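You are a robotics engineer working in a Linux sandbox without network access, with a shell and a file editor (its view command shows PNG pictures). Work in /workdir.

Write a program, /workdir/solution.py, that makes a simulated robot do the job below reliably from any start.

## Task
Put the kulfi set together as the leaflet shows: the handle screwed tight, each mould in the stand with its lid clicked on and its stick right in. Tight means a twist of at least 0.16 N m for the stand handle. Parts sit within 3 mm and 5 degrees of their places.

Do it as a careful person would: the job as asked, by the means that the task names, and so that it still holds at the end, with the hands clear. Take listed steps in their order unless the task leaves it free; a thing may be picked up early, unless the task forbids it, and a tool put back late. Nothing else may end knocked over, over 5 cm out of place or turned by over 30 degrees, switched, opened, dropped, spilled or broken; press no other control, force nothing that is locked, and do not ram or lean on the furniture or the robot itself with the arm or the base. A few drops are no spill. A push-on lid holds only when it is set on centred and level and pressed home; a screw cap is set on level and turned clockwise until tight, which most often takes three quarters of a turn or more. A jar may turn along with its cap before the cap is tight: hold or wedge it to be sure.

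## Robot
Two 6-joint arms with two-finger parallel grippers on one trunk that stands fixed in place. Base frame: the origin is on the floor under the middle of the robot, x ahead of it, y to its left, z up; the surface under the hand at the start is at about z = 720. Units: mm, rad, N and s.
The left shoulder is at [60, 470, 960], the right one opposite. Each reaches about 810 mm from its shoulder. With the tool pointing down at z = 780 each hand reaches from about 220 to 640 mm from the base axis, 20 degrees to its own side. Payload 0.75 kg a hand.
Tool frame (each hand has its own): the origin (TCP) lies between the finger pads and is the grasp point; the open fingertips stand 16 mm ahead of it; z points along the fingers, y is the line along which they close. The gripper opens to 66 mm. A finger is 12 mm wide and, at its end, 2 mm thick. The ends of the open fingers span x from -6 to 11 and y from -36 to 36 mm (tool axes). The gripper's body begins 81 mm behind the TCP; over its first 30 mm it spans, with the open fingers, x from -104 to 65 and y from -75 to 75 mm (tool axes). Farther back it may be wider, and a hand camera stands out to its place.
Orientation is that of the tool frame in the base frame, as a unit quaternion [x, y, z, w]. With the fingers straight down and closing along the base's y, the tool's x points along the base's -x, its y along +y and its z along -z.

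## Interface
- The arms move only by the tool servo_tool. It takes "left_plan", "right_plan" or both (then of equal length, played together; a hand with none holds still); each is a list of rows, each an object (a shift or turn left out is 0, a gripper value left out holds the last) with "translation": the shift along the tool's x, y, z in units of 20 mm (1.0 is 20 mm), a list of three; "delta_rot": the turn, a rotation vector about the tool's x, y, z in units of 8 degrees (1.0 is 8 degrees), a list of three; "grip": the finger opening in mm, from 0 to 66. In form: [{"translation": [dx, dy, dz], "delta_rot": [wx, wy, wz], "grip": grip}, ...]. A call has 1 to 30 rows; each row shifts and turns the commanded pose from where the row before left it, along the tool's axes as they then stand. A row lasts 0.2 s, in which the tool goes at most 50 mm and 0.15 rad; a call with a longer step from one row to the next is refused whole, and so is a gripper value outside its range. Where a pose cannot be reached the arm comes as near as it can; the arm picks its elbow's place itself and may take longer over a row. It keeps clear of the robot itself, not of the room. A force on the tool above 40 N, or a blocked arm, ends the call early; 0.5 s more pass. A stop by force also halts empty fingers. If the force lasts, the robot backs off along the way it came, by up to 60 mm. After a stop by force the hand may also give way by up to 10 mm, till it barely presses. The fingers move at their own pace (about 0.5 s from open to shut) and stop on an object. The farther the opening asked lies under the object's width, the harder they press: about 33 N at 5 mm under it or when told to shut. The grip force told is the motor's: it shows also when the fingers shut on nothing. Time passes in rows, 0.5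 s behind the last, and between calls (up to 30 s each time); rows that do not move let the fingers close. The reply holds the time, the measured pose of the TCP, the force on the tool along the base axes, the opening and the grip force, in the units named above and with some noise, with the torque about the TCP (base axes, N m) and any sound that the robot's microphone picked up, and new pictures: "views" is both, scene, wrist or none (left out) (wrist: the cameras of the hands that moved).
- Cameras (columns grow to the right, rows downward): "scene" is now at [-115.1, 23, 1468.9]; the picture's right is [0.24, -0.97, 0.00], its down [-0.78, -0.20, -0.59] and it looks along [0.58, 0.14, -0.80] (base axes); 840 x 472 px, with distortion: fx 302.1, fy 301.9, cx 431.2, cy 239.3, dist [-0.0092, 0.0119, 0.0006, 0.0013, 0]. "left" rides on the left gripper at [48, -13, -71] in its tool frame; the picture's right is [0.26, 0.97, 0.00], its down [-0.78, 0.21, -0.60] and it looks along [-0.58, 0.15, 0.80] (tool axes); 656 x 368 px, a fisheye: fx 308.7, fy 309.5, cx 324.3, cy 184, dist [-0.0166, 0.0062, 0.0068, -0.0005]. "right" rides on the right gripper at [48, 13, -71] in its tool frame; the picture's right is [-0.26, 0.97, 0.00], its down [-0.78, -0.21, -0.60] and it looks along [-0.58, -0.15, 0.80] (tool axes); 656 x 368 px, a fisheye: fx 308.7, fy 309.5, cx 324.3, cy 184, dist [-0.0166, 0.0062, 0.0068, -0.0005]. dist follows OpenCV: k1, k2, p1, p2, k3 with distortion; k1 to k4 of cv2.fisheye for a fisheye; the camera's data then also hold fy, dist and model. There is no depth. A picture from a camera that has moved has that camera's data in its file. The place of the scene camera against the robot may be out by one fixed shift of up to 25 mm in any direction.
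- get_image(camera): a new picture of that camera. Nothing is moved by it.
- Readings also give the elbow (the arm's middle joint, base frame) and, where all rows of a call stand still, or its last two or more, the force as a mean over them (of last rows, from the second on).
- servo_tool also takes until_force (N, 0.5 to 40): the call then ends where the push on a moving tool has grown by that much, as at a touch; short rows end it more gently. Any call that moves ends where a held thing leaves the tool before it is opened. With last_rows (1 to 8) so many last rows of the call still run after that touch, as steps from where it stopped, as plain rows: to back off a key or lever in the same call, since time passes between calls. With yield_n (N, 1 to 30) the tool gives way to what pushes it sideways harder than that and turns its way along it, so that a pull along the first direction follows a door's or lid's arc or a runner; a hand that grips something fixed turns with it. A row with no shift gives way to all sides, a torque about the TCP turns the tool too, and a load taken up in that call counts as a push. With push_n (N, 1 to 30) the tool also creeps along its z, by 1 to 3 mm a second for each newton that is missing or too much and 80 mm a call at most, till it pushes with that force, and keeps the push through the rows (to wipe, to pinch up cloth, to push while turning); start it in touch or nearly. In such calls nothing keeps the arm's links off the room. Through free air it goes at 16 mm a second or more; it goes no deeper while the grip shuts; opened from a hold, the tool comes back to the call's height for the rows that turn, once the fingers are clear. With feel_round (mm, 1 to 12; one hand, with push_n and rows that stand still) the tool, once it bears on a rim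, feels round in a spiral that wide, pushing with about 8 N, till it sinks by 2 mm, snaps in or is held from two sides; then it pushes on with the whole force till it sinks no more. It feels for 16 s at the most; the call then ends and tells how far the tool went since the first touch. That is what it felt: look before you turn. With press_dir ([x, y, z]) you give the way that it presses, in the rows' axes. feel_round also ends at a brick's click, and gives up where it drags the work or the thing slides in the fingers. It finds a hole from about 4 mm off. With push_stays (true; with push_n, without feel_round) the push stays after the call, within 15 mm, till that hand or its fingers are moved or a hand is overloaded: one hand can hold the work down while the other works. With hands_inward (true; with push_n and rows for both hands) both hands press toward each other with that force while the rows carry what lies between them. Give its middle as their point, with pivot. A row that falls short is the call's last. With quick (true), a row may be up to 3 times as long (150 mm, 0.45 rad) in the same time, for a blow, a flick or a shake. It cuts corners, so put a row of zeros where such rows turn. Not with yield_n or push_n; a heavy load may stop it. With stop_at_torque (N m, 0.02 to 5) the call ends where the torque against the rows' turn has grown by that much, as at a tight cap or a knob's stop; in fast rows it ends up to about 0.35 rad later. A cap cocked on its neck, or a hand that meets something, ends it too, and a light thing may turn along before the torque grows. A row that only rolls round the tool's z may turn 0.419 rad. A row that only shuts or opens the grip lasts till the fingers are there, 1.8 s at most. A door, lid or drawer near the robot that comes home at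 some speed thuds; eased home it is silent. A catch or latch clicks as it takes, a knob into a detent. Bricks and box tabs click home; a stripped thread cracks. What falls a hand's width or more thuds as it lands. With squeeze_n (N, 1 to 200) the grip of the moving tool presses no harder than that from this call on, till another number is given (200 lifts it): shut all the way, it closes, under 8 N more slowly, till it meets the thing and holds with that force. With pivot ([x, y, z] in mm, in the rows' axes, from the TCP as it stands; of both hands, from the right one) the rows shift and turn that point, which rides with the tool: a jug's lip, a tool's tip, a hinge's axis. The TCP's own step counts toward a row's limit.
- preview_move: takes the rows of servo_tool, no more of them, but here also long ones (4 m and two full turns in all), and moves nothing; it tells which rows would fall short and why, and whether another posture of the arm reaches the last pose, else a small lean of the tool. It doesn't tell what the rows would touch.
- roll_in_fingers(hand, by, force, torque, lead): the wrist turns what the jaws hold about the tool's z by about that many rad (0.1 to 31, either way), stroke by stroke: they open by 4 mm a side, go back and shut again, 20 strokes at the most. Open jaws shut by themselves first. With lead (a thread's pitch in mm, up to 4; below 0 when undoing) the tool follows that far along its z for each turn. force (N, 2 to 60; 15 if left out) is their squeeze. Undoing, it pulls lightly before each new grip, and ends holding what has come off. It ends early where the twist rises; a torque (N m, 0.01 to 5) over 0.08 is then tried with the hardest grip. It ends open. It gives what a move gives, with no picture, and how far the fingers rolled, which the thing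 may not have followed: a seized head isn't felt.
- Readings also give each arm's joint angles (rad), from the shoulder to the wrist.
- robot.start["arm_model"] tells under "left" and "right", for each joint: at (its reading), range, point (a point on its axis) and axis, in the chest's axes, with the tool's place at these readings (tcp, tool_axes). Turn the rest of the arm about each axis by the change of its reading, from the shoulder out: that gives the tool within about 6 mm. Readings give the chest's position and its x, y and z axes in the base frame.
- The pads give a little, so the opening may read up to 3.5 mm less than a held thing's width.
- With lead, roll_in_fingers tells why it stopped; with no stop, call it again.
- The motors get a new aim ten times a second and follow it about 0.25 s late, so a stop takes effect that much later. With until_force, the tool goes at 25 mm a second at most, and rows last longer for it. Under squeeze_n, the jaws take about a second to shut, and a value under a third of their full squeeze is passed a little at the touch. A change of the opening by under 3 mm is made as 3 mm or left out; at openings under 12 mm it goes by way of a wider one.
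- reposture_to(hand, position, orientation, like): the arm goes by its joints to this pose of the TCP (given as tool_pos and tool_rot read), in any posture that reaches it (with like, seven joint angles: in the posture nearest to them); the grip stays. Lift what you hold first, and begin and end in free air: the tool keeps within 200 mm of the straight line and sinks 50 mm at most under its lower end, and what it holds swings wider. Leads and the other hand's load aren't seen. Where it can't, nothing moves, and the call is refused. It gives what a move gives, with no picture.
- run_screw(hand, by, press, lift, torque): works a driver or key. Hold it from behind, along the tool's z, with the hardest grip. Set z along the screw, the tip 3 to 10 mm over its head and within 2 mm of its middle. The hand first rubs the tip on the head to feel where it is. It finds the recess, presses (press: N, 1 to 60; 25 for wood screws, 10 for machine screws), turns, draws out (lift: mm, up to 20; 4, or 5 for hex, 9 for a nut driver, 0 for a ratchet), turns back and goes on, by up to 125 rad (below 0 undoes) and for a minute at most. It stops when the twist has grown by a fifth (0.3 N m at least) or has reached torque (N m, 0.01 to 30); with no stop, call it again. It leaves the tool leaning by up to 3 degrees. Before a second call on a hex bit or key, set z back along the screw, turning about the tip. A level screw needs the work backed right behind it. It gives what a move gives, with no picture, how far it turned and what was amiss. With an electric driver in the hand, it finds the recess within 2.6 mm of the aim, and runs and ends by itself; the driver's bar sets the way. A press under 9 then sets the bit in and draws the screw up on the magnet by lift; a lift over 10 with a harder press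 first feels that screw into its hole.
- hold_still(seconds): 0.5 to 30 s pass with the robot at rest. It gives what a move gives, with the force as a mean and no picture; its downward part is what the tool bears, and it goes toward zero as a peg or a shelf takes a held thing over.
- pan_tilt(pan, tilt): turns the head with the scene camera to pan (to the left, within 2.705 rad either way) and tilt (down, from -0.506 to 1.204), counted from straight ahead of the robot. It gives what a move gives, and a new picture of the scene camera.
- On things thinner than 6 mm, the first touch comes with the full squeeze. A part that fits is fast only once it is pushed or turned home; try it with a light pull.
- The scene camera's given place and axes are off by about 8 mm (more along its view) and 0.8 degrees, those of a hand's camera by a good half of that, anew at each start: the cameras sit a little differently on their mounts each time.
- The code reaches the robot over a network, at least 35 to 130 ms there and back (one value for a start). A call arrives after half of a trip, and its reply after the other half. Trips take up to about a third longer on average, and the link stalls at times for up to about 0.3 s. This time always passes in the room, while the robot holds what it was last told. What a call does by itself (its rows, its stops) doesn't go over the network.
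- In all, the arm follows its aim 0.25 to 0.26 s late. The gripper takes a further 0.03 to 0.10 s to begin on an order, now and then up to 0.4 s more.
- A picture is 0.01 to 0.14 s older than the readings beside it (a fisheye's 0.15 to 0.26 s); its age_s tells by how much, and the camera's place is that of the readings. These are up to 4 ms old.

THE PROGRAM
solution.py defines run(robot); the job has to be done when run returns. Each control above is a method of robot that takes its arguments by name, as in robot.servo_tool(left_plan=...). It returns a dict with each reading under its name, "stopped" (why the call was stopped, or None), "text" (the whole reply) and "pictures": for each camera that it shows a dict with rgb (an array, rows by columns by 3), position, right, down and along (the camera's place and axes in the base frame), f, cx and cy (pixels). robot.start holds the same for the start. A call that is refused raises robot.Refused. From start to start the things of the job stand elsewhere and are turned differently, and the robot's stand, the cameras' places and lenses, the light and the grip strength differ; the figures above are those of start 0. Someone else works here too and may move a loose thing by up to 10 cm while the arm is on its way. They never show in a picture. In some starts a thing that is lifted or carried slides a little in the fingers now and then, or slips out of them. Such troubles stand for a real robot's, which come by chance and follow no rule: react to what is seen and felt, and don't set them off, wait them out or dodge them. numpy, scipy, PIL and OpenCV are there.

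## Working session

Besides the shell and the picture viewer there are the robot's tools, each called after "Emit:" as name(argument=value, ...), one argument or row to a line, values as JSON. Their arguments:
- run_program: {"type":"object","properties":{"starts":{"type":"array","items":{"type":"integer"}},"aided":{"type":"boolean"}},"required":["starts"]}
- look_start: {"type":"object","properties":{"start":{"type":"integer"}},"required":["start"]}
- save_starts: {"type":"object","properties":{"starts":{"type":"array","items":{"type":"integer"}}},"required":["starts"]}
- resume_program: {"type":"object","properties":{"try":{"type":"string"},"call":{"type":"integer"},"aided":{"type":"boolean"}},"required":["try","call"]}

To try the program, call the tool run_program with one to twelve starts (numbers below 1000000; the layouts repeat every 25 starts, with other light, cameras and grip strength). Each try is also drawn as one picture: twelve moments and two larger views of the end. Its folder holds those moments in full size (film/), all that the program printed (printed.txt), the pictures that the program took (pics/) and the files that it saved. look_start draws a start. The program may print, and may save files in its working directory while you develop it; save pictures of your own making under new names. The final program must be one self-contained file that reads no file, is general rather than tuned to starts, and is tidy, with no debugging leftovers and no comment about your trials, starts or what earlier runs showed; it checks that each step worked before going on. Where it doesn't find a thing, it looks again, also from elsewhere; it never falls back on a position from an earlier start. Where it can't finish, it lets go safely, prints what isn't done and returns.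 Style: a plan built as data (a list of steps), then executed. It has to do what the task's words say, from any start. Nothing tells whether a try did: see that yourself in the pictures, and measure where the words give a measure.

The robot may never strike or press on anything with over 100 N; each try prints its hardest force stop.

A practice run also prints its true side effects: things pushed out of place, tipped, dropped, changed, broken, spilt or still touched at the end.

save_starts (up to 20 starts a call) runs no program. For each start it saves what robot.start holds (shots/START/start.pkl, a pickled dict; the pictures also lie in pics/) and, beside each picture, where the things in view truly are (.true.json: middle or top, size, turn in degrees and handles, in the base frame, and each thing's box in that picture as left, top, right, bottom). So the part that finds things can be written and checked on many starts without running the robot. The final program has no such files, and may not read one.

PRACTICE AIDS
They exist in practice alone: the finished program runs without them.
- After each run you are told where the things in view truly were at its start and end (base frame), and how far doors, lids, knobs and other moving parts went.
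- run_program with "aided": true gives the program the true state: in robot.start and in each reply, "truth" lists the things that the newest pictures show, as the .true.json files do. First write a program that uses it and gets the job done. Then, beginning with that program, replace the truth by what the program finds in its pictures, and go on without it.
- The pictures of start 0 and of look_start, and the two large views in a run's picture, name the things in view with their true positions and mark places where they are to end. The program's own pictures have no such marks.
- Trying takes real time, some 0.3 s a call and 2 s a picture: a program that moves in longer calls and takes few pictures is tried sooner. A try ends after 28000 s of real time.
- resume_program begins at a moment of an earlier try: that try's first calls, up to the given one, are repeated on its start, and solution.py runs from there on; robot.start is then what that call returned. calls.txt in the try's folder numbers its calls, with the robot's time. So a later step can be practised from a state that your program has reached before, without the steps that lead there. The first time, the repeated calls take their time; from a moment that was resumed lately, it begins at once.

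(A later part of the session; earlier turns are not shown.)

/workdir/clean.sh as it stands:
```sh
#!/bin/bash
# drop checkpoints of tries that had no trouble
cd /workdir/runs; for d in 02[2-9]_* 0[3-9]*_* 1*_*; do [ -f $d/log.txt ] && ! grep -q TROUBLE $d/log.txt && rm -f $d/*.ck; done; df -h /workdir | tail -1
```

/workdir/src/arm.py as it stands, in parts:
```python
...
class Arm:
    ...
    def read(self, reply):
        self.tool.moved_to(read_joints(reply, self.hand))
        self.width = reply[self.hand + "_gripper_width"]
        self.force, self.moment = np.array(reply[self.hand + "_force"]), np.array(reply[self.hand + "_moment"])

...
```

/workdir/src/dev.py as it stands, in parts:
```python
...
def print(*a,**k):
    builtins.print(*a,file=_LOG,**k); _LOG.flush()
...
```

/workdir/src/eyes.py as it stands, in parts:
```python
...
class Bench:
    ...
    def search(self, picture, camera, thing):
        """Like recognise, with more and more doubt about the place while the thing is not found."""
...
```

Emit:
run_program(
  starts=[26,27,28,29,30,31,33,34,35,36,37,39],
  aided=true,
)

```text
start 26: the program ran to its end; ended at 905 s after 554 calls; force stops 0; side effects: none; picture: runs/023_start26/film.png
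truly, at the start (base frame, mm): kulfi stand middle [402.0, 41.0, 754.0], turned -175.0 degrees; kulfi mould middle [354.0, 186.0, 765.0], turned 106.0 degrees; kulfi stick middle [561.0, -151.0, 785.0], turned -111.0 degrees; kulfi mould middle [314.0, 305.0, 765.0], turned -104.0 degrees; kulfi stick middle [543.0, -197.0, 785.0], turned -111.0 degrees; kulfi mould middle [431.0, 241.0, 765.0], turned 71.0 degrees; kulfi stick middle [525.0, -244.0, 785.0], turned -111.0 degrees; kulfi mould middle [376.0, 416.0, 765.0], turned 6.0 degrees; kulfi stick middle [506.0, -289.0, 785.0], turned -111.0 degrees; mould lid middle [256.0, -12.0, 731.0], turned -103.0 degrees; mould lid middle [279.0, -214.0, 731.0], turned -114.0 degrees; mould lid middle [313.0, -126.0, 731.0], turned -82.0 degrees; mould lid middle [401.0, -116.0, 731.0], turned -101.0 degrees; stand handle middle [503.0, 202.0, 785.0], turned -110.0 degrees; stick block middle [535.0, -219.0, 740.0], turned -111.0 degrees
truly, at the end (base frame, mm): kulfi stand middle [389.0, -84.0, 754.0], turned -86.0 degrees; kulfi mould middle [345.0, -46.0, 773.0], turned 104.0 degrees; kulfi stick middle [344.0, -46.0, 811.0], turned -146.0 degrees; kulfi mould middle [428.0, -39.0, 773.0], turned -100.0 degrees; kulfi stick middle [350.0, -130.0, 811.0], turned -54.0 degrees; kulfi mould middle [351.0, -129.0, 773.0], turned -144.0 degrees; kulfi stick middle [428.0, -39.0, 811.0], turned -63.0 degrees; kulfi mould middle [435.0, -123.0, 773.0], turned -84.0 degrees; kulfi stick middle [435.0, -123.0, 811.0], turned -10.0 degrees; mould lid middle [351.0, -129.0, 818.0], turned 38.0 degrees; mould lid middle [435.0, -123.0, 818.0], turned -41.0 degrees; mould lid middle [344.0, -46.0, 818.0], turned 112.0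 degrees; mould lid middle [428.0, -39.0, 818.0], turned 136.0 degrees; stand handle middle [389.0, -84.0, 839.0], turned -36.0 degrees
The kulfi set is put together.

start 27: the program ran to its end; ended at 1011 s after 620 calls; force stops 0; side effects: none; picture: runs/023_start27/film.png
truly, at the start (base frame, mm): kulfi stand middle [489.0, -39.0, 754.0], turned 45.0 degrees; kulfi mould middle [306.0, 56.0, 765.0], turned 157.0 degrees; kulfi stick middle [506.0, -232.0, 785.0], turned -76.0 degrees; kulfi mould middle [401.0, 279.0, 765.0], turned 91.0 degrees; kulfi stick middle [518.0, -280.0, 785.0], turned -76.0 degrees; kulfi mould middle [357.0, 114.0, 765.0], turned 83.0 degrees; kulfi stick middle [530.0, -329.0, 785.0], turned -76.0 degrees; kulfi mould middle [505.0, 214.0, 765.0], turned 108.0 degrees; kulfi stick middle [539.0, -377.0, 785.0], turned -76.0 degrees; mould lid middle [292.0, -109.0, 731.0], turned -96.0 degrees; mould lid middle [259.0, -195.0, 731.0], turned -95.0 degrees; mould lid middle [361.0, -182.0, 731.0], turned -86.0 degrees; mould lid middle [344.0, -273.0, 731.0], turned -80.0 degrees; stand handle middle [551.0, 118.0, 785.0], turned -129.0 degrees; stick block middle [523.0, -303.0, 740.0], turned -76.0 degrees
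truly, at the end (base frame, mm): kulfi stand middle [361.0, -78.0, 754.0], turned -163.0 degrees; kulfi mould middle [414.0, -106.0, 773.0], turned -104.0 degrees; kulfi stick middle [333.0, -131.0, 811.0], turned -84.0 degrees; kulfi mould middle [308.0, -50.0, 773.0], turned 143.0 degrees; kulfi stick middle [389.0, -26.0, 811.0], turned -53.0 degrees; kulfi mould middle [389.0, -26.0, 773.0], turned 47.0 degrees; kulfi stick middle [308.0, -49.0, 811.0], turned -75.0 degrees; kulfi mould middle [333.0, -131.0, 773.0], turned -124.0 degrees; kulfi stick middle [414.0, -106.0, 811.0], turned -133.0 degrees; mould lid middle [389.0, -26.0, 818.0], turned -77.0 degrees; mould lid middle [414.0, -106.0, 818.0], turned -119.0 degrees; mould lid middle [333.0, -131.0, 818.0], turned -121.0 degrees; mould lid middle [308.0, -50.0, 818.0], turned -136.0 degrees; stand handle middle [361.0, -78.0, 839.0], turned -34.0 degrees; stick block middle [522.0, -303.0, 740.0], turned -76.0 degrees
TROUBLE 266 t 461.6 put mould 3 in the stand: the mould does not sit in its place
The kulfi set is put together.

start 28: the program ran to its end; ended at 952 s after 589 calls; force stops 0; side effects: none; picture: runs/023_start28/film.png
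truly, at the start (base frame, mm): kulfi stand middle [488.0, -33.0, 754.0], turned -125.0 degrees; kulfi mould middle [452.0, 236.0, 765.0], turned -30.0 degrees; kulfi stick middle [614.0, -193.0, 785.0], turned -89.0 degrees; kulfi mould middle [524.0, 328.0, 765.0], turned -165.0 degrees; kulfi stick middle [614.0, -243.0, 785.0], turned -89.0 degrees; kulfi mould middle [443.0, 118.0, 765.0], turned 176.0 degrees; kulfi stick middle [615.0, -293.0, 785.0], turned -89.0 degrees; kulfi mould middle [614.0, 177.0, 765.0], turned 97.0 degrees; kulfi stick middle [613.0, -342.0, 785.0], turned -89.0 degrees; mould lid middle [289.0, -108.0, 731.0], turned -106.0 degrees; mould lid middle [311.0, -251.0, 731.0], turned -120.0 degrees; mould lid middle [362.0, -162.0, 731.0], turned -72.0 degrees; mould lid middle [447.0, -282.0, 731.0], turned -109.0 degrees; stand handle middle [688.0, 38.0, 785.0], turned -109.0 degrees; stick block middle [614.0, -267.0, 740.0], turned -89.0 degrees
truly, at the end (base frame, mm): kulfi stand middle [354.0, -1.0, 754.0], turned 54.0 degrees; kulfi mould middle [345.0, 59.0, 773.0], turned -77.0 degrees; kulfi stick middle [295.0, -10.0, 811.0], turned -51.0 degrees; kulfi mould middle [295.0, -10.0, 773.0], turned -159.0 degrees; kulfi stick middle [364.0, -59.0, 811.0], turned -53.0 degrees; kulfi mould middle [413.0, 10.0, 773.0], turned 24.0 degrees; kulfi stick middle [413.0, 10.0, 811.0], turned 138.0 degrees; kulfi mould middle [364.0, -60.0, 773.0], turned -141.0 degrees; kulfi stick middle [345.0, 59.0, 811.0], turned 120.0 degrees; mould lid middle [295.0, -10.0, 818.0], turned -53.0 degrees; mould lid middle [345.0, 59.0, 818.0], turned 118.0 degrees; mould lid middle [364.0, -60.0, 818.0], turned 13.0 degrees; mould lid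 middle [413.0, 10.0, 818.0], turned 54.0 degrees; stand handle middle [354.0, -1.0, 839.0], turned -42.0 degrees
TROUBLE 484 t 786.1 put stick 2 in: the stick does not go in
The kulfi set is put together.

start 29: the program ran to its end; ended at 1018 s after 612 calls; force stops 0; side effects: none; picture: runs/023_start29/film.png
truly, at the start (base frame, mm): kulfi stand middle [482.0, -86.0, 754.0], turned -14.0 degrees; kulfi mould middle [339.0, 42.0, 765.0], turned -82.0 degrees; kulfi stick middle [456.0, -326.0, 785.0], turned -69.0 degrees; kulfi mould middle [385.0, 113.0, 765.0], turned -163.0 degrees; kulfi stick middle [474.0, -373.0, 785.0], turned -69.0 degrees; kulfi mould middle [508.0, 40.0, 765.0], turned -169.0 degrees; kulfi stick middle [492.0, -420.0, 785.0], turned -69.0 degrees; kulfi mould middle [566.0, 138.0, 765.0], turned 55.0 degrees; kulfi stick middle [507.0, -466.0, 785.0], turned -69.0 degrees; mould lid middle [279.0, -137.0, 731.0], turned -101.0 degrees; mould lid middle [296.0, -302.0, 731.0], turned -78.0 degrees; mould lid middle [460.0, -232.0, 731.0], turned -114.0 degrees; mould lid middle [379.0, -285.0, 731.0], turned -100.0 degrees; stand handle middle [603.0, 37.0, 785.0], turned -118.0 degrees; stick block middle [482.0, -395.0, 740.0], turned -69.0 degrees; leaflet middle [738.0, -110.0, 853.0], turned -103.0 degrees
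truly, at the end (base frame, mm): kulfi stand middle [331.0, -43.0, 754.0], turned -1.0 degrees; kulfi mould middle [372.0, -86.0, 773.0], turned 32.0 degrees; kulfi stick middle [372.0, -87.0, 811.0], turned 21.0 degrees; kulfi mould middle [373.0, -2.0, 773.0], turned 177.0 degrees; kulfi stick middle [373.0, -2.0, 811.0], turned 168.0 degrees; kulfi mould middle [288.0, -85.0, 773.0], turned -128.0 degrees; kulfi stick middle [287.0, -85.0, 811.0], turned -84.0 degrees; kulfi mould middle [289.0, -1.0, 773.0], turned 29.0 degrees; kulfi stick middle [288.0, 0.0, 811.0], turned -68.0 degrees; mould lid middle [373.0, -2.0, 818.0], turned 65.0 degrees; mould lid middle [288.0, -85.0, 818.0], turned -75.0 degrees; mould lid middle [372.0, -86.0, 818.0], turned 55.0 degrees; mould lid middle [289.0, -1.0, 818.0], turned -157.0 degrees; stand handle middle [331.0, -43.0, 839.0], turned -150.0 degrees; stick block middle [482.0, -395.0, 740.0], turned -70.0 degrees
TROUBLE 531 t 898.0 put stick 3 in: the stick does not go in
TROUBLE 541 t 908.5 put stick 3 in: the stick does not go in
The kulfi set is put together.

start 30: the program ran to its end; ended at 1020 s after 616 calls; force stops 0; side effects: none; picture: runs/023_start30/film.png
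truly, at the start (base frame, mm): kulfi stand middle [480.0, -99.0, 754.0], turned 149.0 degrees; kulfi mould middle [328.0, -9.0, 765.0], turned -109.0 degrees; kulfi stick middle [636.0, -157.0, 785.0], turned -99.0 degrees; kulfi mould middle [350.0, 145.0, 765.0], turned -166.0 degrees; kulfi stick middle [629.0, -206.0, 785.0], turned -99.0 degrees; kulfi mould middle [509.0, 68.0, 765.0], turned -60.0 degrees; kulfi stick middle [621.0, -255.0, 785.0], turned -99.0 degrees; kulfi mould middle [452.0, 163.0, 765.0], turned 8.0 degrees; kulfi stick middle [612.0, -303.0, 785.0], turned -99.0 degrees; mould lid middle [314.0, -198.0, 731.0], turned -90.0 degrees; mould lid middle [297.0, -321.0, 731.0], turned -102.0 degrees; mould lid middle [378.0, -247.0, 731.0], turned -95.0 degrees; mould lid middle [460.0, -351.0, 731.0], turned -91.0 degrees; stand handle middle [544.0, 146.0, 785.0], turned -75.0 degrees; stick block middle [625.0, -229.0, 740.0], turned -99.0 degrees
truly, at the end (base frame, mm): kulfi stand middle [317.0, 1.0, 754.0], turned -33.0 degrees; kulfi mould middle [375.0, 14.0, 773.0], turned 60.0 degrees; kulfi stick middle [259.0, -11.0, 811.0], turned -93.0 degrees; kulfi mould middle [305.0, 60.0, 773.0], turned -121.0 degrees; kulfi stick middle [330.0, -56.0, 811.0], turned -67.0 degrees; kulfi mould middle [329.0, -56.0, 773.0], turned 57.0 degrees; kulfi stick middle [305.0, 59.0, 811.0], turned 120.0 degrees; kulfi mould middle [258.0, -11.0, 773.0], turned 131.0 degrees; kulfi stick middle [375.0, 14.0, 811.0], turned 94.0 degrees; mould lid middle [375.0, 14.0, 818.0], turned 62.0 degrees; mould lid middle [305.0, 60.0, 818.0], turned 149.0 degrees; mould lid middle [329.0, -56.0, 818.0], turned -33.0 degrees; mould lid middle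 [258.0, -11.0, 818.0], turned -85.0 degrees; stand handle middle [317.0, 1.0, 839.0], turned 67.0 degrees
TROUBLE 342 t 581.8 click lid 2 on: stopped in row 14 (right hand): the held thing left the tool; the commanded pose is now the me
The kulfi set is put together.

start 31: the program ran to its end; ended at 955 s after 581 calls; force stops 0; side effects: none; picture: runs/023_start31/film.png
truly, at the start (base frame, mm): kulfi stand middle [509.0, 46.0, 754.0], turned 3.0 degrees; kulfi mould middle [371.0, 112.0, 765.0], turned 13.0 degrees; kulfi stick middle [490.0, -128.0, 785.0], turned -73.0 degrees; kulfi mould middle [392.0, 383.0, 765.0], turned -168.0 degrees; kulfi stick middle [505.0, -176.0, 785.0], turned -73.0 degrees; kulfi mould middle [447.0, 263.0, 765.0], turned -162.0 degrees; kulfi stick middle [519.0, -224.0, 785.0], turned -73.0 degrees; kulfi mould middle [500.0, 369.0, 765.0], turned 129.0 degrees; kulfi stick middle [531.0, -271.0, 785.0], turned -73.0 degrees; mould lid middle [312.0, 28.0, 731.0], turned -94.0 degrees; mould lid middle [244.0, -125.0, 731.0], turned -123.0 degrees; mould lid middle [365.0, -72.0, 731.0], turned -100.0 degrees; mould lid middle [368.0, -154.0, 731.0], turned -81.0 degrees; stand handle middle [522.0, 286.0, 785.0], turned -128.0 degrees; stick block middle [511.0, -199.0, 740.0], turned -73.0 degrees
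truly, at the end (base frame, mm): kulfi stand middle [356.0, -25.0, 754.0], turned -132.0 degrees; kulfi mould middle [415.0, -21.0, 773.0], turned -108.0 degrees; kulfi stick middle [296.0, -30.0, 811.0], turned -84.0 degrees; kulfi mould middle [359.0, -85.0, 773.0], turned -110.0 degrees; kulfi stick middle [358.0, -84.0, 811.0], turned -38.0 degrees; kulfi mould middle [296.0, -29.0, 773.0], turned -129.0 degrees; kulfi stick middle [351.0, 34.0, 811.0], turned 127.0 degrees; kulfi mould middle [352.0, 35.0, 773.0], turned -7.0 degrees; kulfi stick middle [416.0, -20.0, 811.0], turned 83.0 degrees; mould lid middle [359.0, -85.0, 818.0], turned 25.0 degrees; mould lid middle [352.0, 35.0, 818.0], turned -70.0 degrees; mould lid middle [296.0, -29.0, 818.0], turned 12.0 degrees; mould lid middle [415.0, -21.0, 818.0], turned 74.0 degrees; stand handle middle [356.0, -25.0, 839.0], turned 84.0 degrees
TROUBLE 362 t 608.9 click lid 3 on: the lid is not where it was
The kulfi set is put together.

start 33: the program ran to its end; ended at 576 s after 285 calls; force stops 0; side effects: ku handle on the floor; picture: runs/023_start33/film.png
truly, at the start (base frame, mm): kulfi stand middle [451.0, 64.0, 754.0], turned -119.0 degrees; kulfi mould middle [391.0, 223.0, 765.0], turned -103.0 degrees; kulfi stick middle [589.0, -80.0, 785.0], turned -95.0 degrees; kulfi mould middle [385.0, 317.0, 765.0], turned -26.0 degrees; kulfi stick middle [585.0, -130.0, 785.0], turned -95.0 degrees; kulfi mould middle [559.0, 193.0, 765.0], turned -130.0 degrees; kulfi stick middle [580.0, -180.0, 785.0], turned -95.0 degrees; kulfi mould middle [460.0, 215.0, 765.0], turned 98.0 degrees; kulfi stick middle [574.0, -228.0, 785.0], turned -95.0 degrees; mould lid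 middle [313.0, -77.0, 731.0], turned -137.0 degrees; mould lid middle [289.0, -191.0, 731.0], turned -100.0 degrees; mould lid middle [433.0, -82.0, 731.0], turned -137.0 degrees; mould lid middle [389.0, -223.0, 731.0], turned -117.0 degrees; stand handle middle [630.0, 215.0, 785.0], turned -137.0 degrees; stick block middle [582.0, -153.0, 740.0], turned -95.0 degrees
truly, at the end (base frame, mm): kulfi stand middle [451.0, 64.0, 754.0], turned -119.0 degrees; kulfi mould middle [391.0, 223.0, 765.0], turned -103.0 degrees; kulfi stick middle [589.0, -80.0, 785.0], turned -95.0 degrees; kulfi mould middle [385.0, 317.0, 765.0], turned -26.0 degrees; kulfi stick middle [585.0, -130.0, 785.0], turned -95.0 degrees; kulfi mould middle [559.0, 193.0, 765.0], turned -130.0 degrees; kulfi stick middle [580.0, -180.0, 785.0], turned -95.0 degrees; kulfi mould middle [460.0, 215.0, 765.0], turned 98.0 degrees; kulfi stick middle [574.0, -228.0, 785.0], turned -95.0 degrees; mould lid middle [313.0, -77.0, 731.0], turned -137.0 degrees; mould lid middle [289.0, -191.0, 731.0], turned -100.0 degrees; mould lid middle [433.0, -82.0, 731.0], turned -137.0 degrees; mould lid middle [389.0, -223.0, 731.0], turned -117.0 degrees; stick block middle [582.0, -153.0, 740.0], turned -95.0 degrees; leaflet middle [821.0, 42.0, 853.0], turned -107.0 degrees
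TROUBLE 63 t 120.4 set the handle on the stand: the handle does not go in
TROUBLE 65 t 122.1 set the handle on the stand: the handle is no longer in the fingers
TROUBLE 122 t 237.3 set the handle on the stand: a handle cannot be found
TROUBLE 173 t 340.9 set the handle on the stand: a handle cannot be found
TROUBLE 229 t 457.7 set the handle on the stand: a handle cannot be found
TROUBLE 285 t 575.7 set the handle on the stand: a handle cannot be found
Not done: set the handle on the stand; screw the handle tight; put mould 1 in the stand; put mould 2 in the stand; put mould 3 in

start 34: the program ran to its end; ended at 999 s after 603 calls; force stops 0; side effects: none; picture: runs/023_start34/film.png
truly, at the start (base frame, mm): kulfi stand middle [454.0, -2.0, 754.0], turned 69.0 degrees; kulfi mould middle [302.0, 48.0, 765.0], turned -20.0 degrees; kulfi stick middle [604.0, -204.0, 785.0], turned -102.0 degrees; kulfi mould middle [316.0, 309.0, 765.0], turned -141.0 degrees; kulfi stick middle [594.0, -253.0, 785.0], turned -102.0 degrees; kulfi mould middle [317.0, 168.0, 765.0], turned -87.0 degrees; kulfi stick middle [583.0, -302.0, 785.0], turned -102.0 degrees; kulfi mould middle [508.0, 326.0, 765.0], turned -24.0 degrees; kulfi stick middle [571.0, -349.0, 785.0], turned -102.0 degrees; mould lid middle [302.0, -81.0, 731.0], turned -94.0 degrees; mould lid middle [255.0, -192.0, 731.0], turned -100.0 degrees; mould lid middle [421.0, -146.0, 731.0], turned -108.0 degrees; mould lid middle [361.0, -297.0, 731.0], turned -101.0 degrees; stand handle middle [508.0, 188.0, 785.0], turned -85.0 degrees; stick block middle [588.0, -276.0, 740.0], turned -102.0 degrees
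truly, at the end (base frame, mm): kulfi stand middle [328.0, -61.0, 754.0], turned -82.0 degrees; kulfi mould middle [364.0, -14.0, 773.0], turned 170.0 degrees; kulfi stick middle [279.0, -25.0, 811.0], turned -125.0 degrees; kulfi mould middle [280.0, -26.0, 773.0], turned 125.0 degrees; kulfi stick middle [364.0, -13.0, 811.0], turned 68.0 degrees; kulfi mould middle [293.0, -108.0, 773.0], turned 64.0 degrees; kulfi stick middle [293.0, -108.0, 811.0], turned -42.0 degrees; kulfi mould middle [375.0, -97.0, 773.0], turned 143.0 degrees; kulfi stick middle [375.0, -98.0, 811.0], turned -1.0 degrees; mould lid middle [280.0, -26.0, 818.0], turned -10.0 degrees; mould lid middle [364.0, -14.0, 818.0], turned -23.0 degrees; mould lid middle [375.0, -97.0, 818.0], turned -18.0 degrees; mould lid middle [293.0, -108.0, 818.0], turned -72.0 degrees; stand handle middle [328.0, -61.0, 839.0], turned 93.0 degrees
TROUBLE 40 t 75.1 have the stand within reach: stopped in row 11 (left hand): the held thing left the tool; the commanded pose is 
TROUBLE 44 t 80.8 have the stand within reach: the stand is not where it was
TROUBLE 532 t 881.4 put stick 3 in: the stick does not go in
The kulfi set is put together.

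start 35: the program ran to its end; ended at 975 s after 604 calls; force stops 0; side effects: ku stick1 is still touched; picture: runs/023_start35/film.png
truly, at the start (base frame, mm): kulfi stand middle [487.0, -18.0, 754.0], turned -11.0 degrees; kulfi mould middle [310.0, 49.0, 765.0], turned -3.0 degrees; kulfi stick middle [605.0, -247.0, 785.0], turned -82.0 degrees; kulfi mould middle [408.0, 252.0, 765.0], turned 31.0 degrees; kulfi stick middle [613.0, -296.0, 785.0], turned -82.0 degrees; kulfi mould middle [464.0, 107.0, 765.0], turned -102.0 degrees; kulfi stick middle [620.0, -346.0, 785.0], turned -82.0 degrees; kulfi mould middle [484.0, 171.0, 765.0], turned 2.0 degrees; kulfi stick middle [625.0, -395.0, 785.0], turned -82.0 degrees; mould lid middle [336.0, -202.0, 731.0], turned -114.0 degrees; mould lid middle [339.0, -299.0, 731.0], turned -109.0 degrees; mould lid middle [414.0, -185.0, 731.0], turned -106.0 degrees; mould lid middle [431.0, -280.0, 731.0], turned -84.0 degrees; stand handle middle [653.0, 81.0, 785.0], turned -119.0 degrees; stick block middle [616.0, -320.0, 740.0], turned -82.0 degrees; leaflet middle [801.0, -197.0, 853.0], turned -88.0 degrees
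truly, at the end (base frame, mm): kulfi stand middle [335.0, -39.0, 754.0], turned -146.0 degrees; kulfi mould middle [324.0, -97.0, 773.0], turned 94.0 degrees; kulfi stick middle [605.0, -248.0, 785.0], turned -82.0 degrees; kulfi mould middle [276.0, -27.0, 773.0], turned 128.0 degrees; kulfi stick middle [385.0, -41.0, 914.0], turned 28.0 degrees; kulfi mould middle [393.0, -50.0, 773.0], turned 130.0 degrees; kulfi stick middle [277.0, -28.0, 811.0], turned -76.0 degrees; kulfi mould middle [347.0, 20.0, 773.0], turned -53.0 degrees; kulfi stick middle [324.0, -97.0, 811.0], turned -33.0 degrees; mould lid middle [324.0, -97.0, 818.0], turned -85.0 degrees; mould lid middle [276.0, -27.0, 818.0], turned -155.0 degrees; mould lid middle [393.0, -50.0, 818.0], turned 2.0 degrees; mould lid middle [347.0, 20.0, 818.0], turned 87.0 degrees; stand handle middle [335.0, -39.0, 839.0], turned 166.0 degrees; stick block middle [614.0, -321.0, 740.0], turned -82.0 degrees
TROUBLE 72 t 126.8 set the handle on the stand: the handle does not go in
TROUBLE 539 t 901.1 put stick 3 in: the stick does not go in
TROUBLE 554 t 918.7 put stick 3 in: the stick does not go in
TROUBLE 566 t 932.6 put stick 3 in: the stick does not go in
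TROUBLE 580 t 948.3 put stick 3 in: the stick does not go in
TROUBLE 591 t 960.5 put stick 3 in: the stick does not go in
TROUBLE 604 t 975.4 put stick 3 in: the stick does not go in

start 36: the program ran to its end; ended at 258 s after 135 calls; force stops 0; side effects: none; picture: runs/023_start36/film.png
truly, at the start (base frame, mm): kulfi stand middle [427.0, 50.0, 754.0], turned -16.0 degrees; kulfi mould middle [297.0, 171.0, 765.0], turned -174.0 degrees; kulfi stick middle [690.0, -51.0, 785.0], turned -93.0 degrees; kulfi mould middle [409.0, 226.0, 765.0], turned -62.0 degrees; kulfi stick middle [687.0, -101.0, 785.0], turned -93.0 degrees; kulfi mould middle [593.0, 119.0, 765.0], turned 179.0 degrees; kulfi stick middle [684.0, -151.0, 785.0], turned -93.0 degrees; kulfi mould middle [496.0, 313.0, 765.0], turned -121.0 degrees; kulfi stick middle [679.0, -200.0, 785.0], turned -93.0 degrees; mould lid middle [356.0, -162.0, 731.0], turned -83.0 degrees; mould lid middle [417.0, -255.0, 731.0], turned -81.0 degrees; mould lid middle [427.0, -121.0, 731.0], turned -103.0 degrees; mould lid middle [511.0, -250.0, 731.0], turned -115.0 degrees; stand handle middle [551.0, 196.0, 785.0], turned -117.0 degrees; stick block middle [685.0, -125.0, 740.0], turned -93.0 degrees
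truly, at the end (base frame, mm): kulfi stand middle [428.0, 49.0, 754.0], turned -15.0 degrees; kulfi mould middle [297.0, 171.0, 765.0], turned -174.0 degrees; kulfi stick middle [690.0, -51.0, 785.0], turned -93.0 degrees; kulfi mould middle [409.0, 226.0, 765.0], turned -62.0 degrees; kulfi stick middle [687.0, -101.0, 785.0], turned -93.0 degrees; kulfi mould middle [593.0, 119.0, 765.0], turned 179.0 degrees; kulfi stick middle [684.0, -151.0, 785.0], turned -93.0 degrees; kulfi mould middle [496.0, 313.0, 765.0], turned -121.0 degrees; kulfi stick middle [679.0, -200.0, 785.0], turned -93.0 degrees; mould lid middle [356.0, -162.0, 731.0], turned -83.0 degrees; mould lid middle [417.0, -255.0, 731.0], turned -81.0 degrees; mould lid middle [427.0, -121.0, 731.0], turned -103.0 degrees; mould lid middle [511.0, -250.0, 731.0], turned -115.0 degrees; stand handle middle [428.0, 49.0, 839.0], turned -151.0 degrees; stick block middle [685.0, -125.0, 740.0], turned -93.0 degrees; leaflet middle [865.0, 25.0, 853.0], turned -75.0 degrees
TROUBLE 125 t 233.6 put mould 1 in the stand: the left arm finds no free way
TROUBLE 127 t 238.5 put mould 1 in the stand: the left arm finds no free way
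TROUBLE 129 t 243.4 put mould 1 in the stand: the left arm finds no free way
TROUBLE 131 t 248.2 put mould 1 in the stand: the left arm finds no free way
TROUBLE 133 t 253.1 put mould 1 in the stand: the left arm finds no free way
TROUBLE 135 t 258.0 put mould 1 in the stand: the left arm finds no free way
Not done: put mould 1 in the stand; put mould 2 in the stand; put mould 3 in the stand; put mould 4 in the stand; click lid 1 on;

start 37: the program ran to its end; ended at 926 s after 585 calls; force stops 0; side effects: none; picture: runs/023_start37/film.png
truly, at the start (base frame, mm): kulfi stand middle [481.0, 12.0, 754.0], turned -42.0 degrees; kulfi mould middle [309.0, 133.0, 765.0], turned -151.0 degrees; kulfi stick middle [692.0, -137.0, 785.0], turned -90.0 degrees; kulfi mould middle [358.0, 239.0, 765.0], turned -163.0 degrees; kulfi stick middle [693.0, -187.0, 785.0], turned -90.0 degrees; kulfi mould middle [576.0, 225.0, 765.0], turned -107.0 degrees; kulfi stick middle [693.0, -237.0, 785.0], turned -90.0 degrees; kulfi mould middle [499.0, 340.0, 765.0], turned 44.0 degrees; kulfi stick middle [691.0, -286.0, 785.0], turned -90.0 degrees; mould lid middle [317.0, -31.0, 731.0], turned -87.0 degrees; mould lid middle [381.0, -201.0, 731.0], turned -106.0 degrees; mould lid middle [551.0, -143.0, 731.0], turned -75.0 degrees; mould lid middle [481.0, -225.0, 731.0], turned -68.0 degrees; stand handle middle [483.0, 263.0, 785.0], turned -111.0 degrees; stick block middle [692.0, -211.0, 740.0], turned -90.0 degrees
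truly, at the end (base frame, mm): kulfi stand middle [346.0, -44.0, 754.0], turned 79.0 degrees; kulfi mould middle [380.0, -93.0, 773.0], turned -73.0 degrees; kulfi stick middle [380.0, -92.0, 811.0], turned 32.0 degrees; kulfi mould middle [395.0, -10.0, 773.0], turned 99.0 degrees; kulfi stick middle [395.0, -10.0, 811.0], turned 161.0 degrees; kulfi mould middle [298.0, -77.0, 773.0], turned -60.0 degrees; kulfi stick middle [313.0, 5.0, 811.0], turned -166.0 degrees; kulfi mould middle [313.0, 5.0, 773.0], turned 15.0 degrees; kulfi stick middle [298.0, -77.0, 811.0], turned -118.0 degrees; mould lid middle [380.0, -93.0, 818.0], turned 141.0 degrees; mould lid middle [298.0, -77.0, 818.0], turned -122.0 degrees; mould lid middle [395.0, -10.0, 818.0], turned 138.0 degrees; mould lid middle [313.0, 5.0, 818.0], turned -119.0 degrees; stand handle middle [346.0, -44.0, 839.0], turned -33.0 degrees
The kulfi set is put together.

start 39: the program ran to its end; ended at 955 s after 571 calls; force stops 0; side effects: none; picture: runs/023_start39/film.png
truly, at the start (base frame, mm): kulfi stand middle [459.0, 73.0, 754.0], turned 154.0 degrees; kulfi mould middle [314.0, 286.0, 765.0], turned 68.0 degrees; kulfi stick middle [506.0, -83.0, 785.0], turned -83.0 degrees; kulfi mould middle [343.0, 402.0, 765.0], turned 143.0 degrees; kulfi stick middle [512.0, -133.0, 785.0], turned -83.0 degrees; kulfi mould middle [306.0, 172.0, 765.0], turned -99.0 degrees; kulfi stick middle [518.0, -182.0, 785.0], turned -83.0 degrees; kulfi mould middle [472.0, 292.0, 765.0], turned 54.0 degrees; kulfi stick middle [522.0, -231.0, 785.0], turned -83.0 degrees; mould lid middle [303.0, -56.0, 731.0], turned -64.0 degrees; mould lid middle [260.0, -153.0, 731.0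], turned -77.0 degrees; mould lid middle [423.0, -78.0, 731.0], turned -108.0 degrees; mould lid middle [366.0, -176.0, 731.0], turned -84.0 degrees; stand handle middle [557.0, 250.0, 785.0], turned -114.0 degrees; stick block middle [515.0, -156.0, 740.0], turned -83.0 degrees; leaflet middle [716.0, 43.0, 853.0], turned -97.0 degrees
truly, at the end (base frame, mm): kulfi stand middle [324.0, -11.0, 754.0], turned 77.0 degrees; kulfi mould middle [356.0, -61.0, 773.0], turned -41.0 degrees; kulfi stick middle [356.0, -61.0, 811.0], turned -41.0 degrees; kulfi mould middle [274.0, -43.0, 773.0], turned -11.0 degrees; kulfi stick middle [374.0, 21.0, 811.0], turned 105.0 degrees; kulfi mould middle [292.0, 38.0, 773.0], turned 165.0 degrees; kulfi stick middle [274.0, -43.0, 811.0], turned -136.0 degrees; kulfi mould middle [374.0, 21.0, 773.0], turned -114.0 degrees; kulfi stick middle [291.0, 38.0, 811.0], turned -167.0 degrees; mould lid middle [356.0, -61.0, 818.0], turned 71.0 degrees; mould lid middle [274.0, -43.0, 818.0], turned 136.0 degrees; mould lid middle [374.0, 21.0, 818.0], turned 98.0 degrees; mould lid middle [292.0, 38.0, 818.0], turned 170.0 degrees; stand handle middle [324.0, -11.0, 839.0], turned 146.0 degrees
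TROUBLE 127 t 241.5 put mould 1 in the stand: the right arm fell short
TROUBLE 129 t 245.5 put mould 1 in the stand: the right arm fell short
TROUBLE 131 t 249.4 put mould 1 in the stand: the right arm fell short
TROUBLE 133 t 253.3 put mould 1 in the stand: the right arm fell short
TROUBLE 279 t 491.2 click lid 1 on: the lid is not where it was
The kulfi set is put together.
```

```bash
cd /workdir
./clean.sh; grep -n "" runs/023_start33/log.txt | sed -n '19,75p' | cut -c1-210
```

```text
/dev/vda        252G  5.9G   76G   8% /
19:  look 9 left stand n858 s0.61-0.05 x0 | 
20:  look 10 left stand n857 s0.61-0.00 x3 | handle!!,n26,s0.17-0.19,x5
21:  look 12 left stand n843 s0.62-0.03 x6 | 
22:  look 14 left stand n878 s0.64-0.03 x6 | 
23:  look 16 right stand n847 s0.56-0.05 x2 | 
24:  look 18 right stand n846 s0.59-0.03 x5 | 
25:  look 20 right stand n850 s0.55-0.03 x5 | 
26:  look 22 left mould!! n123 s0.07-0.10 x1; mould!! n123 s0.07-0.10 x1; mould!! n123 s0.08-0.11 x4 | 
27:  look 24 left mould!! n123 s0.05-0.10 x2; mould!! n123 s0.05-0.10 x1; mould!! n124 s0.07-0.11 x3 | 
28:  spot mould 0.47 ('TRUE', [385.0, 317.0, 765.0], -26.0, 0, [720.0, 810.0], 'est', [736.7, 653.3, 764.1], 0.0)
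29:  look 26 left mould!! n124 s0.09-0.10 x2; mould!! n124 s0.09-0.10 x1; mould!! n124 s0.09-0.11 x1 | 
30:  look 28 left mould!! n124 s0.07-0.10 x2; mould!! n124 s0.08-0.10 x1; mould!! n124 s0.12-0.11 x7 | 
31:  look 30 right lid n141 s0.80-0.08 x0 | 
32:  look 32 right stand n589 s0.71-0.03 x5; stick n66 s0.83-0.14 x1 | 
33:  spot mould 0.27 ('TRUE', [559.0, 193.0, 765.0], -130.0, 0, [720.0, 810.0], 'est', [558.0, 200.0, 764.0], 0.0)
34:  look 36 left stand n427 s0.59-0.03 x7; mould n122 s0.86-0.10 x5 | 
35:  CHECKPOINT s02 call 36 t 81.6
36:  CHECKPOINT s03 call 36 t 81.6
37:CHOOSE handle left lean 24 pick 0.2 put 0.0
38:  look 39 left handle n64 s0.63-0.10 x4 | 
39:  look 41 left handle n62 s0.67-0.10 x1 | 
40:  look 43 left handle n85 s0.51-0.09 x2 | 
41:    miss [ 2.  -0.1 -0.8]
42:    miss [-1.9  1.8  1.4]
43:    miss [ 1.  -0.6  5. ]
44:  look 49 left handle n68 s0.54-0.15 x1 | 
45:  look 51 left stand n228 s0.71-0.05 x3; handle n62 s0.61-0.12 x2 | 
46:  look 53 right stand n836 s0.60-0.02 x5; handle!! n102 s0.37-0.05 x17; handle n99 s0.56-0.12 x1 | 
47:  look 56 right stand n823 s0.59-0.00 x3; handle n101 s0.54-0.05 x4 | 
48:    miss [-2.6  1.5 -5.7]
49:    miss [ 0.9 -0.8  1.6]
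50:    miss [ 0.9 -1.   0.3]
51:    miss [ 0.9 -0.9  0.3]
52:    lower -1.5 [ 2.35 -2.01  0.93] [ 6.4 -6.3  4.9]
53:    lower -6 [ 3.16 -2.88  0.65] [ 7.  -6.   7.8]
54:TROUBLE 63 t 120.4 set the handle on the stand: the handle does not go in
55:  look 65 left stand n274 s0.70-0.04 x3; handle!! n69 s0.49-0.13 x15; handle!! n56 s0.56-0.18 x2; handle!! n88 s0.19-0.14 x0 | 
56:TROUBLE 65 t 122.1 set the handle on the stand: the handle is no longer in the fingers
57:  EXTRA 71 {'heard': 'thud, thud'}
58:  spot handle 0.23 ('TRUE', [571.0, 23.0, 71.0], -130.0, 179, [6.0, 136.0], 'est', [442.0, 308.0, 784.8], 0.0)
59:  EXTRA 73 {'heard': 'thud'}
60:  look 74 left handle!! n107 s0.04-0.10 x2; handle!! n105 s0.04-0.11 x2; handle!! n43 s0.09-0.19 x8 | 
61:  look 76 left handle!! n101 s0.06-0.10 x3; handle!! n101 s0.06-0.11 x2; handle!! n61 s0.06-0.15 x4 | 
62:  spot handle 0.26 ('TRUE', [652.0, -55.0, 13.0], -115.0, 89, [-8.0, 34.0], 'est', [486.0, 180.0, 784.5], 0.0)
63:  look 82 left stand n532 s0.62-0.03 x5; handle!! n116 s0.05-0.09 x2; handle!! n103 s0.06-0.10 x6; handle!! n67 s0.16-0.15 x18 | 
64:  look 84 left stand n836 s0.59-0.02 x7; handle!! n80 s0.10-0.11 x2; handle!! n54 s0.17-0.14 x8; handle!! n61 s0.21-0.16 x6 | 
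65:  spot handle 0.23 ('TRUE', [652.0, -55.0, 13.0], -115.0, 89, [-8.0, 34.0], 'est', [468.6, 524.0, 784.5], 0.0)
66:  look 92 left handle!! n117 s0.08-0.11 x1; handle!! n117 s0.08-0.11 x2; handle!! n117 s0.08-0.12 x1 | 
67:  look 94 left handle!! n128 s0.09-0.10 x2; handle!! n128 s0.09-0.11 x2; handle!! n128 s0.09-0.11 x1 | 
68:  spot handle 0.21 ('TRUE', [652.0, -55.0, 13.0], -115.0, 89, [-8.0, 34.0], 'est', [382.0, 88.0, 784.5], 0.0)
69:  look 98 left stand n785 s0.62-0.02 x3; handle!! n102 s0.20-0.10 x8; handle!! n102 s0.20-0.11 x5; handle!! n102 s0.19-0.12 x2 | 
70:  look 100 left stand n605 s0.63-0.03 x4; handle!! n127 s0.16-0.09 x12; handle!! n107 s0.18-0.10 x12; handle!! n106 s0.16-0.12 x5 | 
71:  spot handle 0.24 ('TRUE', [652.0, -55.0, 13.0], -115.0, 89, [-8.0, 34.0], 'est', [602.0, 316.0, 784.9], 0.0)
72:  look 104 left stand n234 s0.59-0.04 x1; handle!! n129 s0.07-0.10 x1; handle!! n129 s0.07-0.10 x0; handle!! n130 s0.07-0.11 x1 | 
73:  look 106 left handle!! n131 s0.06-0.10 x2; handle!! n131 s0.06-0.10 x1; handle!! n130 s0.09-0.11 x3 | 
74:  spot handle 0.35 ('TRUE', [652.0, -55.0, 13.0], -115.0, 89, [-8.0, 34.0], 'est', [771.3, 221.3, 784.9], 0.0)
75:  look 120 left handle!! n131 s0.23-0.09 x1; handle!! n130 s0.24-0.10 x1; handle!! n130 s0.28-0.10 x5 | 
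```

```bash
cd /workdir && cat > crop.py <<'E'
"""crop.py out cols scale file:x,y,w,h ... (coordinates in the file's pixels)"""
import sys,cv2,numpy as np,os
out,cols,sc=sys.argv[1],int(sys.argv[2]),float(sys.argv[3]); ims=[]
for a in sys.argv[4:]:
    f,_,b=a.partition(':'); im=cv2.imread(f)
    if b: x,y,w,h=map(int,b.split(',')); im=im[y:y+h,x:x+w]
    im=cv2.resize(im,None,fx=sc,fy=sc,interpolation=cv2.INTER_CUBIC if sc>1 else cv2.INTER_AREA); cv2.putText(im,os.path.basename(f),(4,14),0,0.5,(0,255,255),1); ims.append(im)
H,W=max(i.shape[0] for i in ims),max(i.shape[1] for i in ims); R=-(-len(ims)//cols); M=np.zeros((R*H,cols*W,3),np.uint8)
for k,i in enumerate(ims): M[k//cols*H:k//cols*H+i.shape[0],k%cols*W:k%cols*W+i.shape[1]]=i
cv2.imwrite(out,M)
E
d=runs/023_start33; python3 crop.py v/m.png 4 0.75 $d/o0051_left.jpg:400,0,520,736 $d/o0053_right.jpg:400,0,520,736 $d/o0056_right.jpg:400,0,520,736 $d/o0065_left.jpg:400,0,520,736
```

```text
(no output)
```

View /workdir/v/m.png

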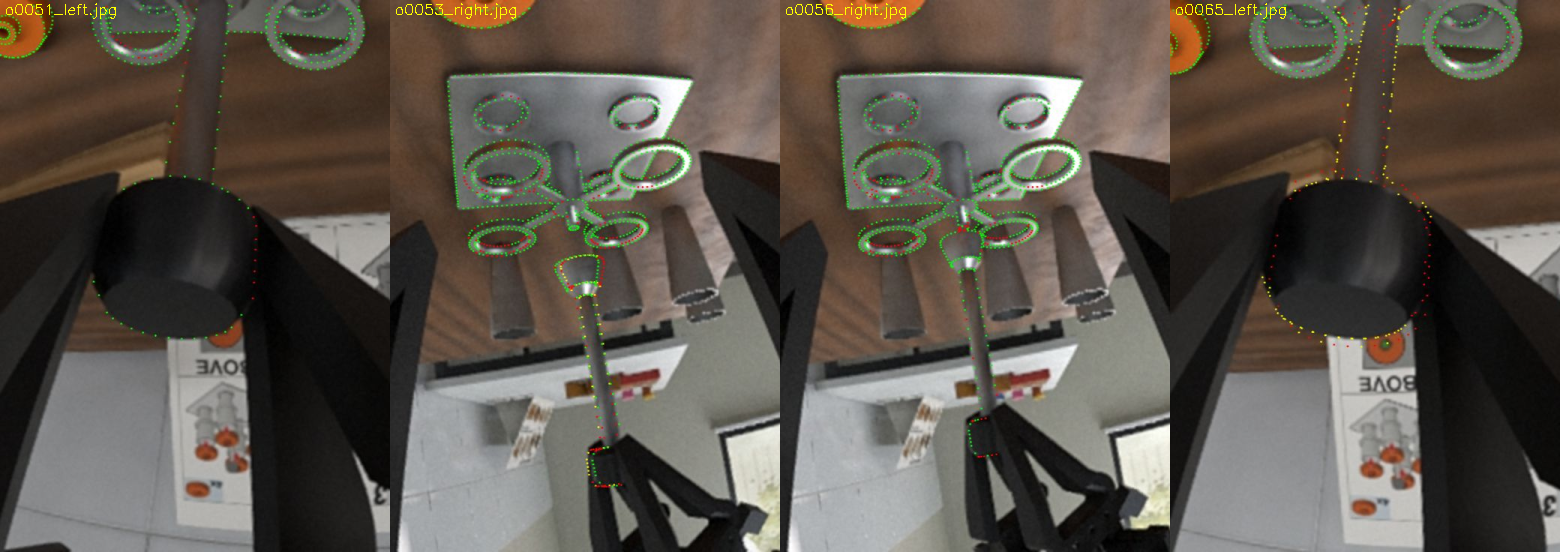

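```bash
cd /workdir && grep -n "" runs/023_start35/log.txt | awk '/CHECKPOINT s15/{f=1} f' | head -90 | cut -c1-150
```

```text
387:  CHECKPOINT s15 call 514 t 861.3
388:CHOOSE stick right lean 12 pick 0.3 put 0.4
389:  look 516 right stick n63 s0.87-0.09 x5 | 
390:  look 518 right stick n64 s0.85-0.09 x2 | 
391:  look 520 right stick n68 s0.78-0.08 x2 | 
392:    miss [-0.4  0.3 -0.8]
393:  look 523 right stick n62 s0.77-0.14 x5 | 
394:  look 526 right stand n241 s0.62-0.04 x8; stick n65 s0.76-0.10 x0 | 
395:  look 528 left stand n328 s0.64-0.03 x4; stick!! n77 s0.77-0.00 x30; stick n77 s0.85-0.11 x12 | 
396:  look 531 left stand n329 s0.64-0.00 x3; stick n75 s0.89-0.00 x4 | 
397:    miss [-1.7  1.5 -1.7]
398:    miss [-0.3  2.1  1.5]
399:    miss [0.8 1.1 1.2]
400:    miss [-1.2 -1.7 -3.3]
401:    lower -1.5 [-0.6   0.   -2.34] [11.3 12.1  3.8]
402:    lower -6 [-0.5   0.55 -2.19] [8.7 8.6 6.2]
403:    lower -12 [ 0.79  3.13 -2.45] [ 6.   7.5 11.5]
404:TROUBLE 539 t 901.1 put stick 3 in: the stick does not go in
405:  look 541 right stand n200 s0.61-0.04 x3; stick!! n74 s0.26-0.11 x39; stick n67 s0.74-0.16 x12 | 
406:  look 542 left stand n329 s0.65-0.00 x3; stick!! n76 s0.80-0.05 x31; stick n72 s0.87-0.12 x8 | 
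407:  look 545 left stand n330 s0.66-0.00 x3; stick n74 s0.82-0.05 x7 | 
408:    miss [ 0.7 -0.8 -2.9]
409:    miss [ 0.5 -1.7 -1.3]
410:    miss [-1.1  2.4  1.6]
411:    miss [-2.5  0.8 -1.1]
412:    lower -1.5 [-0.72  0.2  -1.28] [11.3 10.1  0.5]
413:    lower -6 [ 0.23 -0.02 -5.96] [7.3 7.6 0.7]
414:    lower -12 [ -0.59   0.11 -11.89] [7.9 7.6 1.9]
415:    lower -22 [  0.56   3.42 -12.54] [-10.3  -8.1   5.6]
416:TROUBLE 554 t 918.7 put stick 3 in: the stick does not go in
417:  look 556 right stand n187 s0.62-0.05 x6; stick!! n75 s0.06-0.11 x5; stick n63 s0.71-0.16 x11 | 
418:  look 557 left stand n329 s0.66-0.00 x3; stick n79 s0.73-0.05 x13 | 
419:  look 560 left stand n328 s0.67-0.00 x2; stick!! n73 s0.80-0.00 x40; stick n74 s0.89-0.11 x12 | 
420:    miss [-5.9  7.7  1.7]
421:    miss [-1.3  0.3  1.6]
422:    miss [0.3 0.3 1.4]
423:    lower -1.5 [-0.46  0.   -1.58] [5.1 3.9 1. ]
424:    lower -6 [ 0.83  2.58 -2.64] [8.3 8.9 6.8]
425:    lower -12 [ 1.61  3.63 -2.34] [-11.3 -10.9   2.1]
426:TROUBLE 566 t 932.6 put stick 3 in: the stick does not go in
427:  look 568 right stand n208 s0.63-0.04 x6; stick!! n73 s0.36-0.12 x19; stick n63 s0.73-0.16 x8 | 
428:  look 569 left stand n328 s0.64-0.00 x3; stick n72 s0.80-0.06 x23 | 
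429:  look 572 left stand n329 s0.64-0.00 x2; stick n73 s0.78-0.00 x25 | 
430:    miss [-1.2 -0.2 -4.8]
431:    miss [-1.6 -0.7 -1.7]
432:    miss [1.2 0.6 3.9]
433:    miss [-0.6  0.1 -6.4]
434:    lower -1.5 [-0.08  1.34  1.17] [ -9.5 -12.   -2.4]
435:    lower -6 [-0.2  -0.48 -6.93] [7.3 9.2 1.2]
436:    lower -12 [ 0.78  0.72 -7.23] [-8.  -6.2 -0.4]
437:TROUBLE 580 t 948.3 put stick 3 in: the stick does not go in
438:  look 582 right stand n232 s0.61-0.04 x7; stick n63 s0.78-0.10 x1 | 
439:  look 583 left stand n328 s0.65-0.00 x2; stick n72 s0.81-0.00 x22 | 
440:  look 586 left stand n329 s0.65-0.00 x2; stick!! n72 s0.80-0.00 x34; stick n72 s0.88-0.12 x10 | 
441:    miss [-5.6  5.4 -0.3]
442:    miss [ 0.2 -0.1  0.9]
443:    lower -1.5 [0.59 0.96 0.15] [2.  0.8 3.2]
444:    lower -6 [-0.39  2.66 -2.33] [7.8 8.9 9.2]
445:    lower -12 [ 0.47  3.9  -2.58] [ 4.5  6.5 15.3]
446:TROUBLE 591 t 960.5 put stick 3 in: the stick does not go in
447:  look 593 right stand n216 s0.58-0.04 x7; stick!! n67 s0.42-0.12 x22; stick n63 s0.71-0.16 x7 | 
448:  look 594 left stand n328 s0.66-0.00 x2; stick n72 s0.78-0.06 x25 | 
449:  look 597 left stand n328 s0.66-0.00 x2; stick!! n72 s0.80-0.00 x39; stick n74 s0.88-0.11 x13 | 
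450:    miss [-5.   7.1  1.2]
451:    miss [-0.5 -0.5 -1.7]
452:    miss [-0.8 -0.7 -1.6]
453:    miss [-0.3  0.  -0.1]
454:    lower -1.5 [-0.3  -0.57 -2.34] [10.7 11.5  4.7]
455:    lower -6 [-0.45  1.42 -2.38] [ 9.7 10.   5.7]
456:    lower -12 [ 0.23  3.05 -2.66] [ 5.9  7.7 14.3]
457:TROUBLE 604 t 975.4 put stick 3 in: the stick does not go in
458:Not done: put stick 3 in; put stick 4 in; take the hands clear
```

```bash
cd /workdir && cat > t22.py <<'E'
import glob,re,sys,numpy as np
rows=[]
for f in sorted(glob.glob('runs/%s_*/log.txt'%sys.argv[1])):
    kind=None;L=open(f).read().split('\n')
    for i,l in enumerate(L):
        if l.startswith('CHOOSE'): kind=l.split()[1]
        if l.startswith('    lower -1.5'):
            v=np.array(re.search(r'\[(.*?)\]',l).group(1).split(),float)
            bad=any('does not go in' in x for x in L[i:i+4])
            rows.append((kind,np.hypot(*v[:2]),v[2],bad))
for k in('handle','mould','lid','stick'):
    R=[r for r in rows if r[0]==k]
    print(k,len(R),'err pct',np.percentile([r[1] for r in R],[25,50,75,90,100]).round(1),'bad',[(round(r[1],1),r[2]) for r in R if r[3]],'max ok',sorted(round(r[1],1) for r in R if not r[3])[-5:])
E
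python3 t22.py 023
```

```text
handle 13 err pct [0.5 0.6 1.  1.5 3.1] bad [(np.float64(3.1), np.float64(0.93)), (np.float64(0.6), np.float64(-0.37))] max ok [np.float64(0.6), np.float64(0.7), np.float64(1.0), np.float64(1.1), np.float64(1.7)]
mould 41 err pct [0.4 0.7 1.2 2.1 4.4] bad [] max ok [np.float64(2.1), np.float64(2.1), np.float64(3.8), np.float64(4.1), np.float64(4.4)]
lid 40 err pct [0.4 0.8 1.3 2.1 3.1] bad [] max ok [np.float64(2.1), np.float64(2.1), np.float64(2.3), np.float64(2.4), np.float64(3.1)]
stick 48 err pct [0.4 0.6 1.  1.6 2.7] bad [(np.float64(0.5), np.float64(0.31)), (np.float64(1.9), np.float64(0.34)), (np.float64(2.7), np.float64(0.91)), (np.float64(0.6), np.float64(-1.48)), (np.float64(0.6), np.float64(-2.34)), (np.float64(0.5), np.float64(-1.58)), (np.float64(1.3), np.float64(1.17)), (np.float64(1.1), np.float64(0.15)), (np.float64(0.6), np.float64(-2.34))] max ok [np.float64(1.6), np.float64(1.6), np.float64(1.7), np.float64(1.8), np.float64(2.2)]
```

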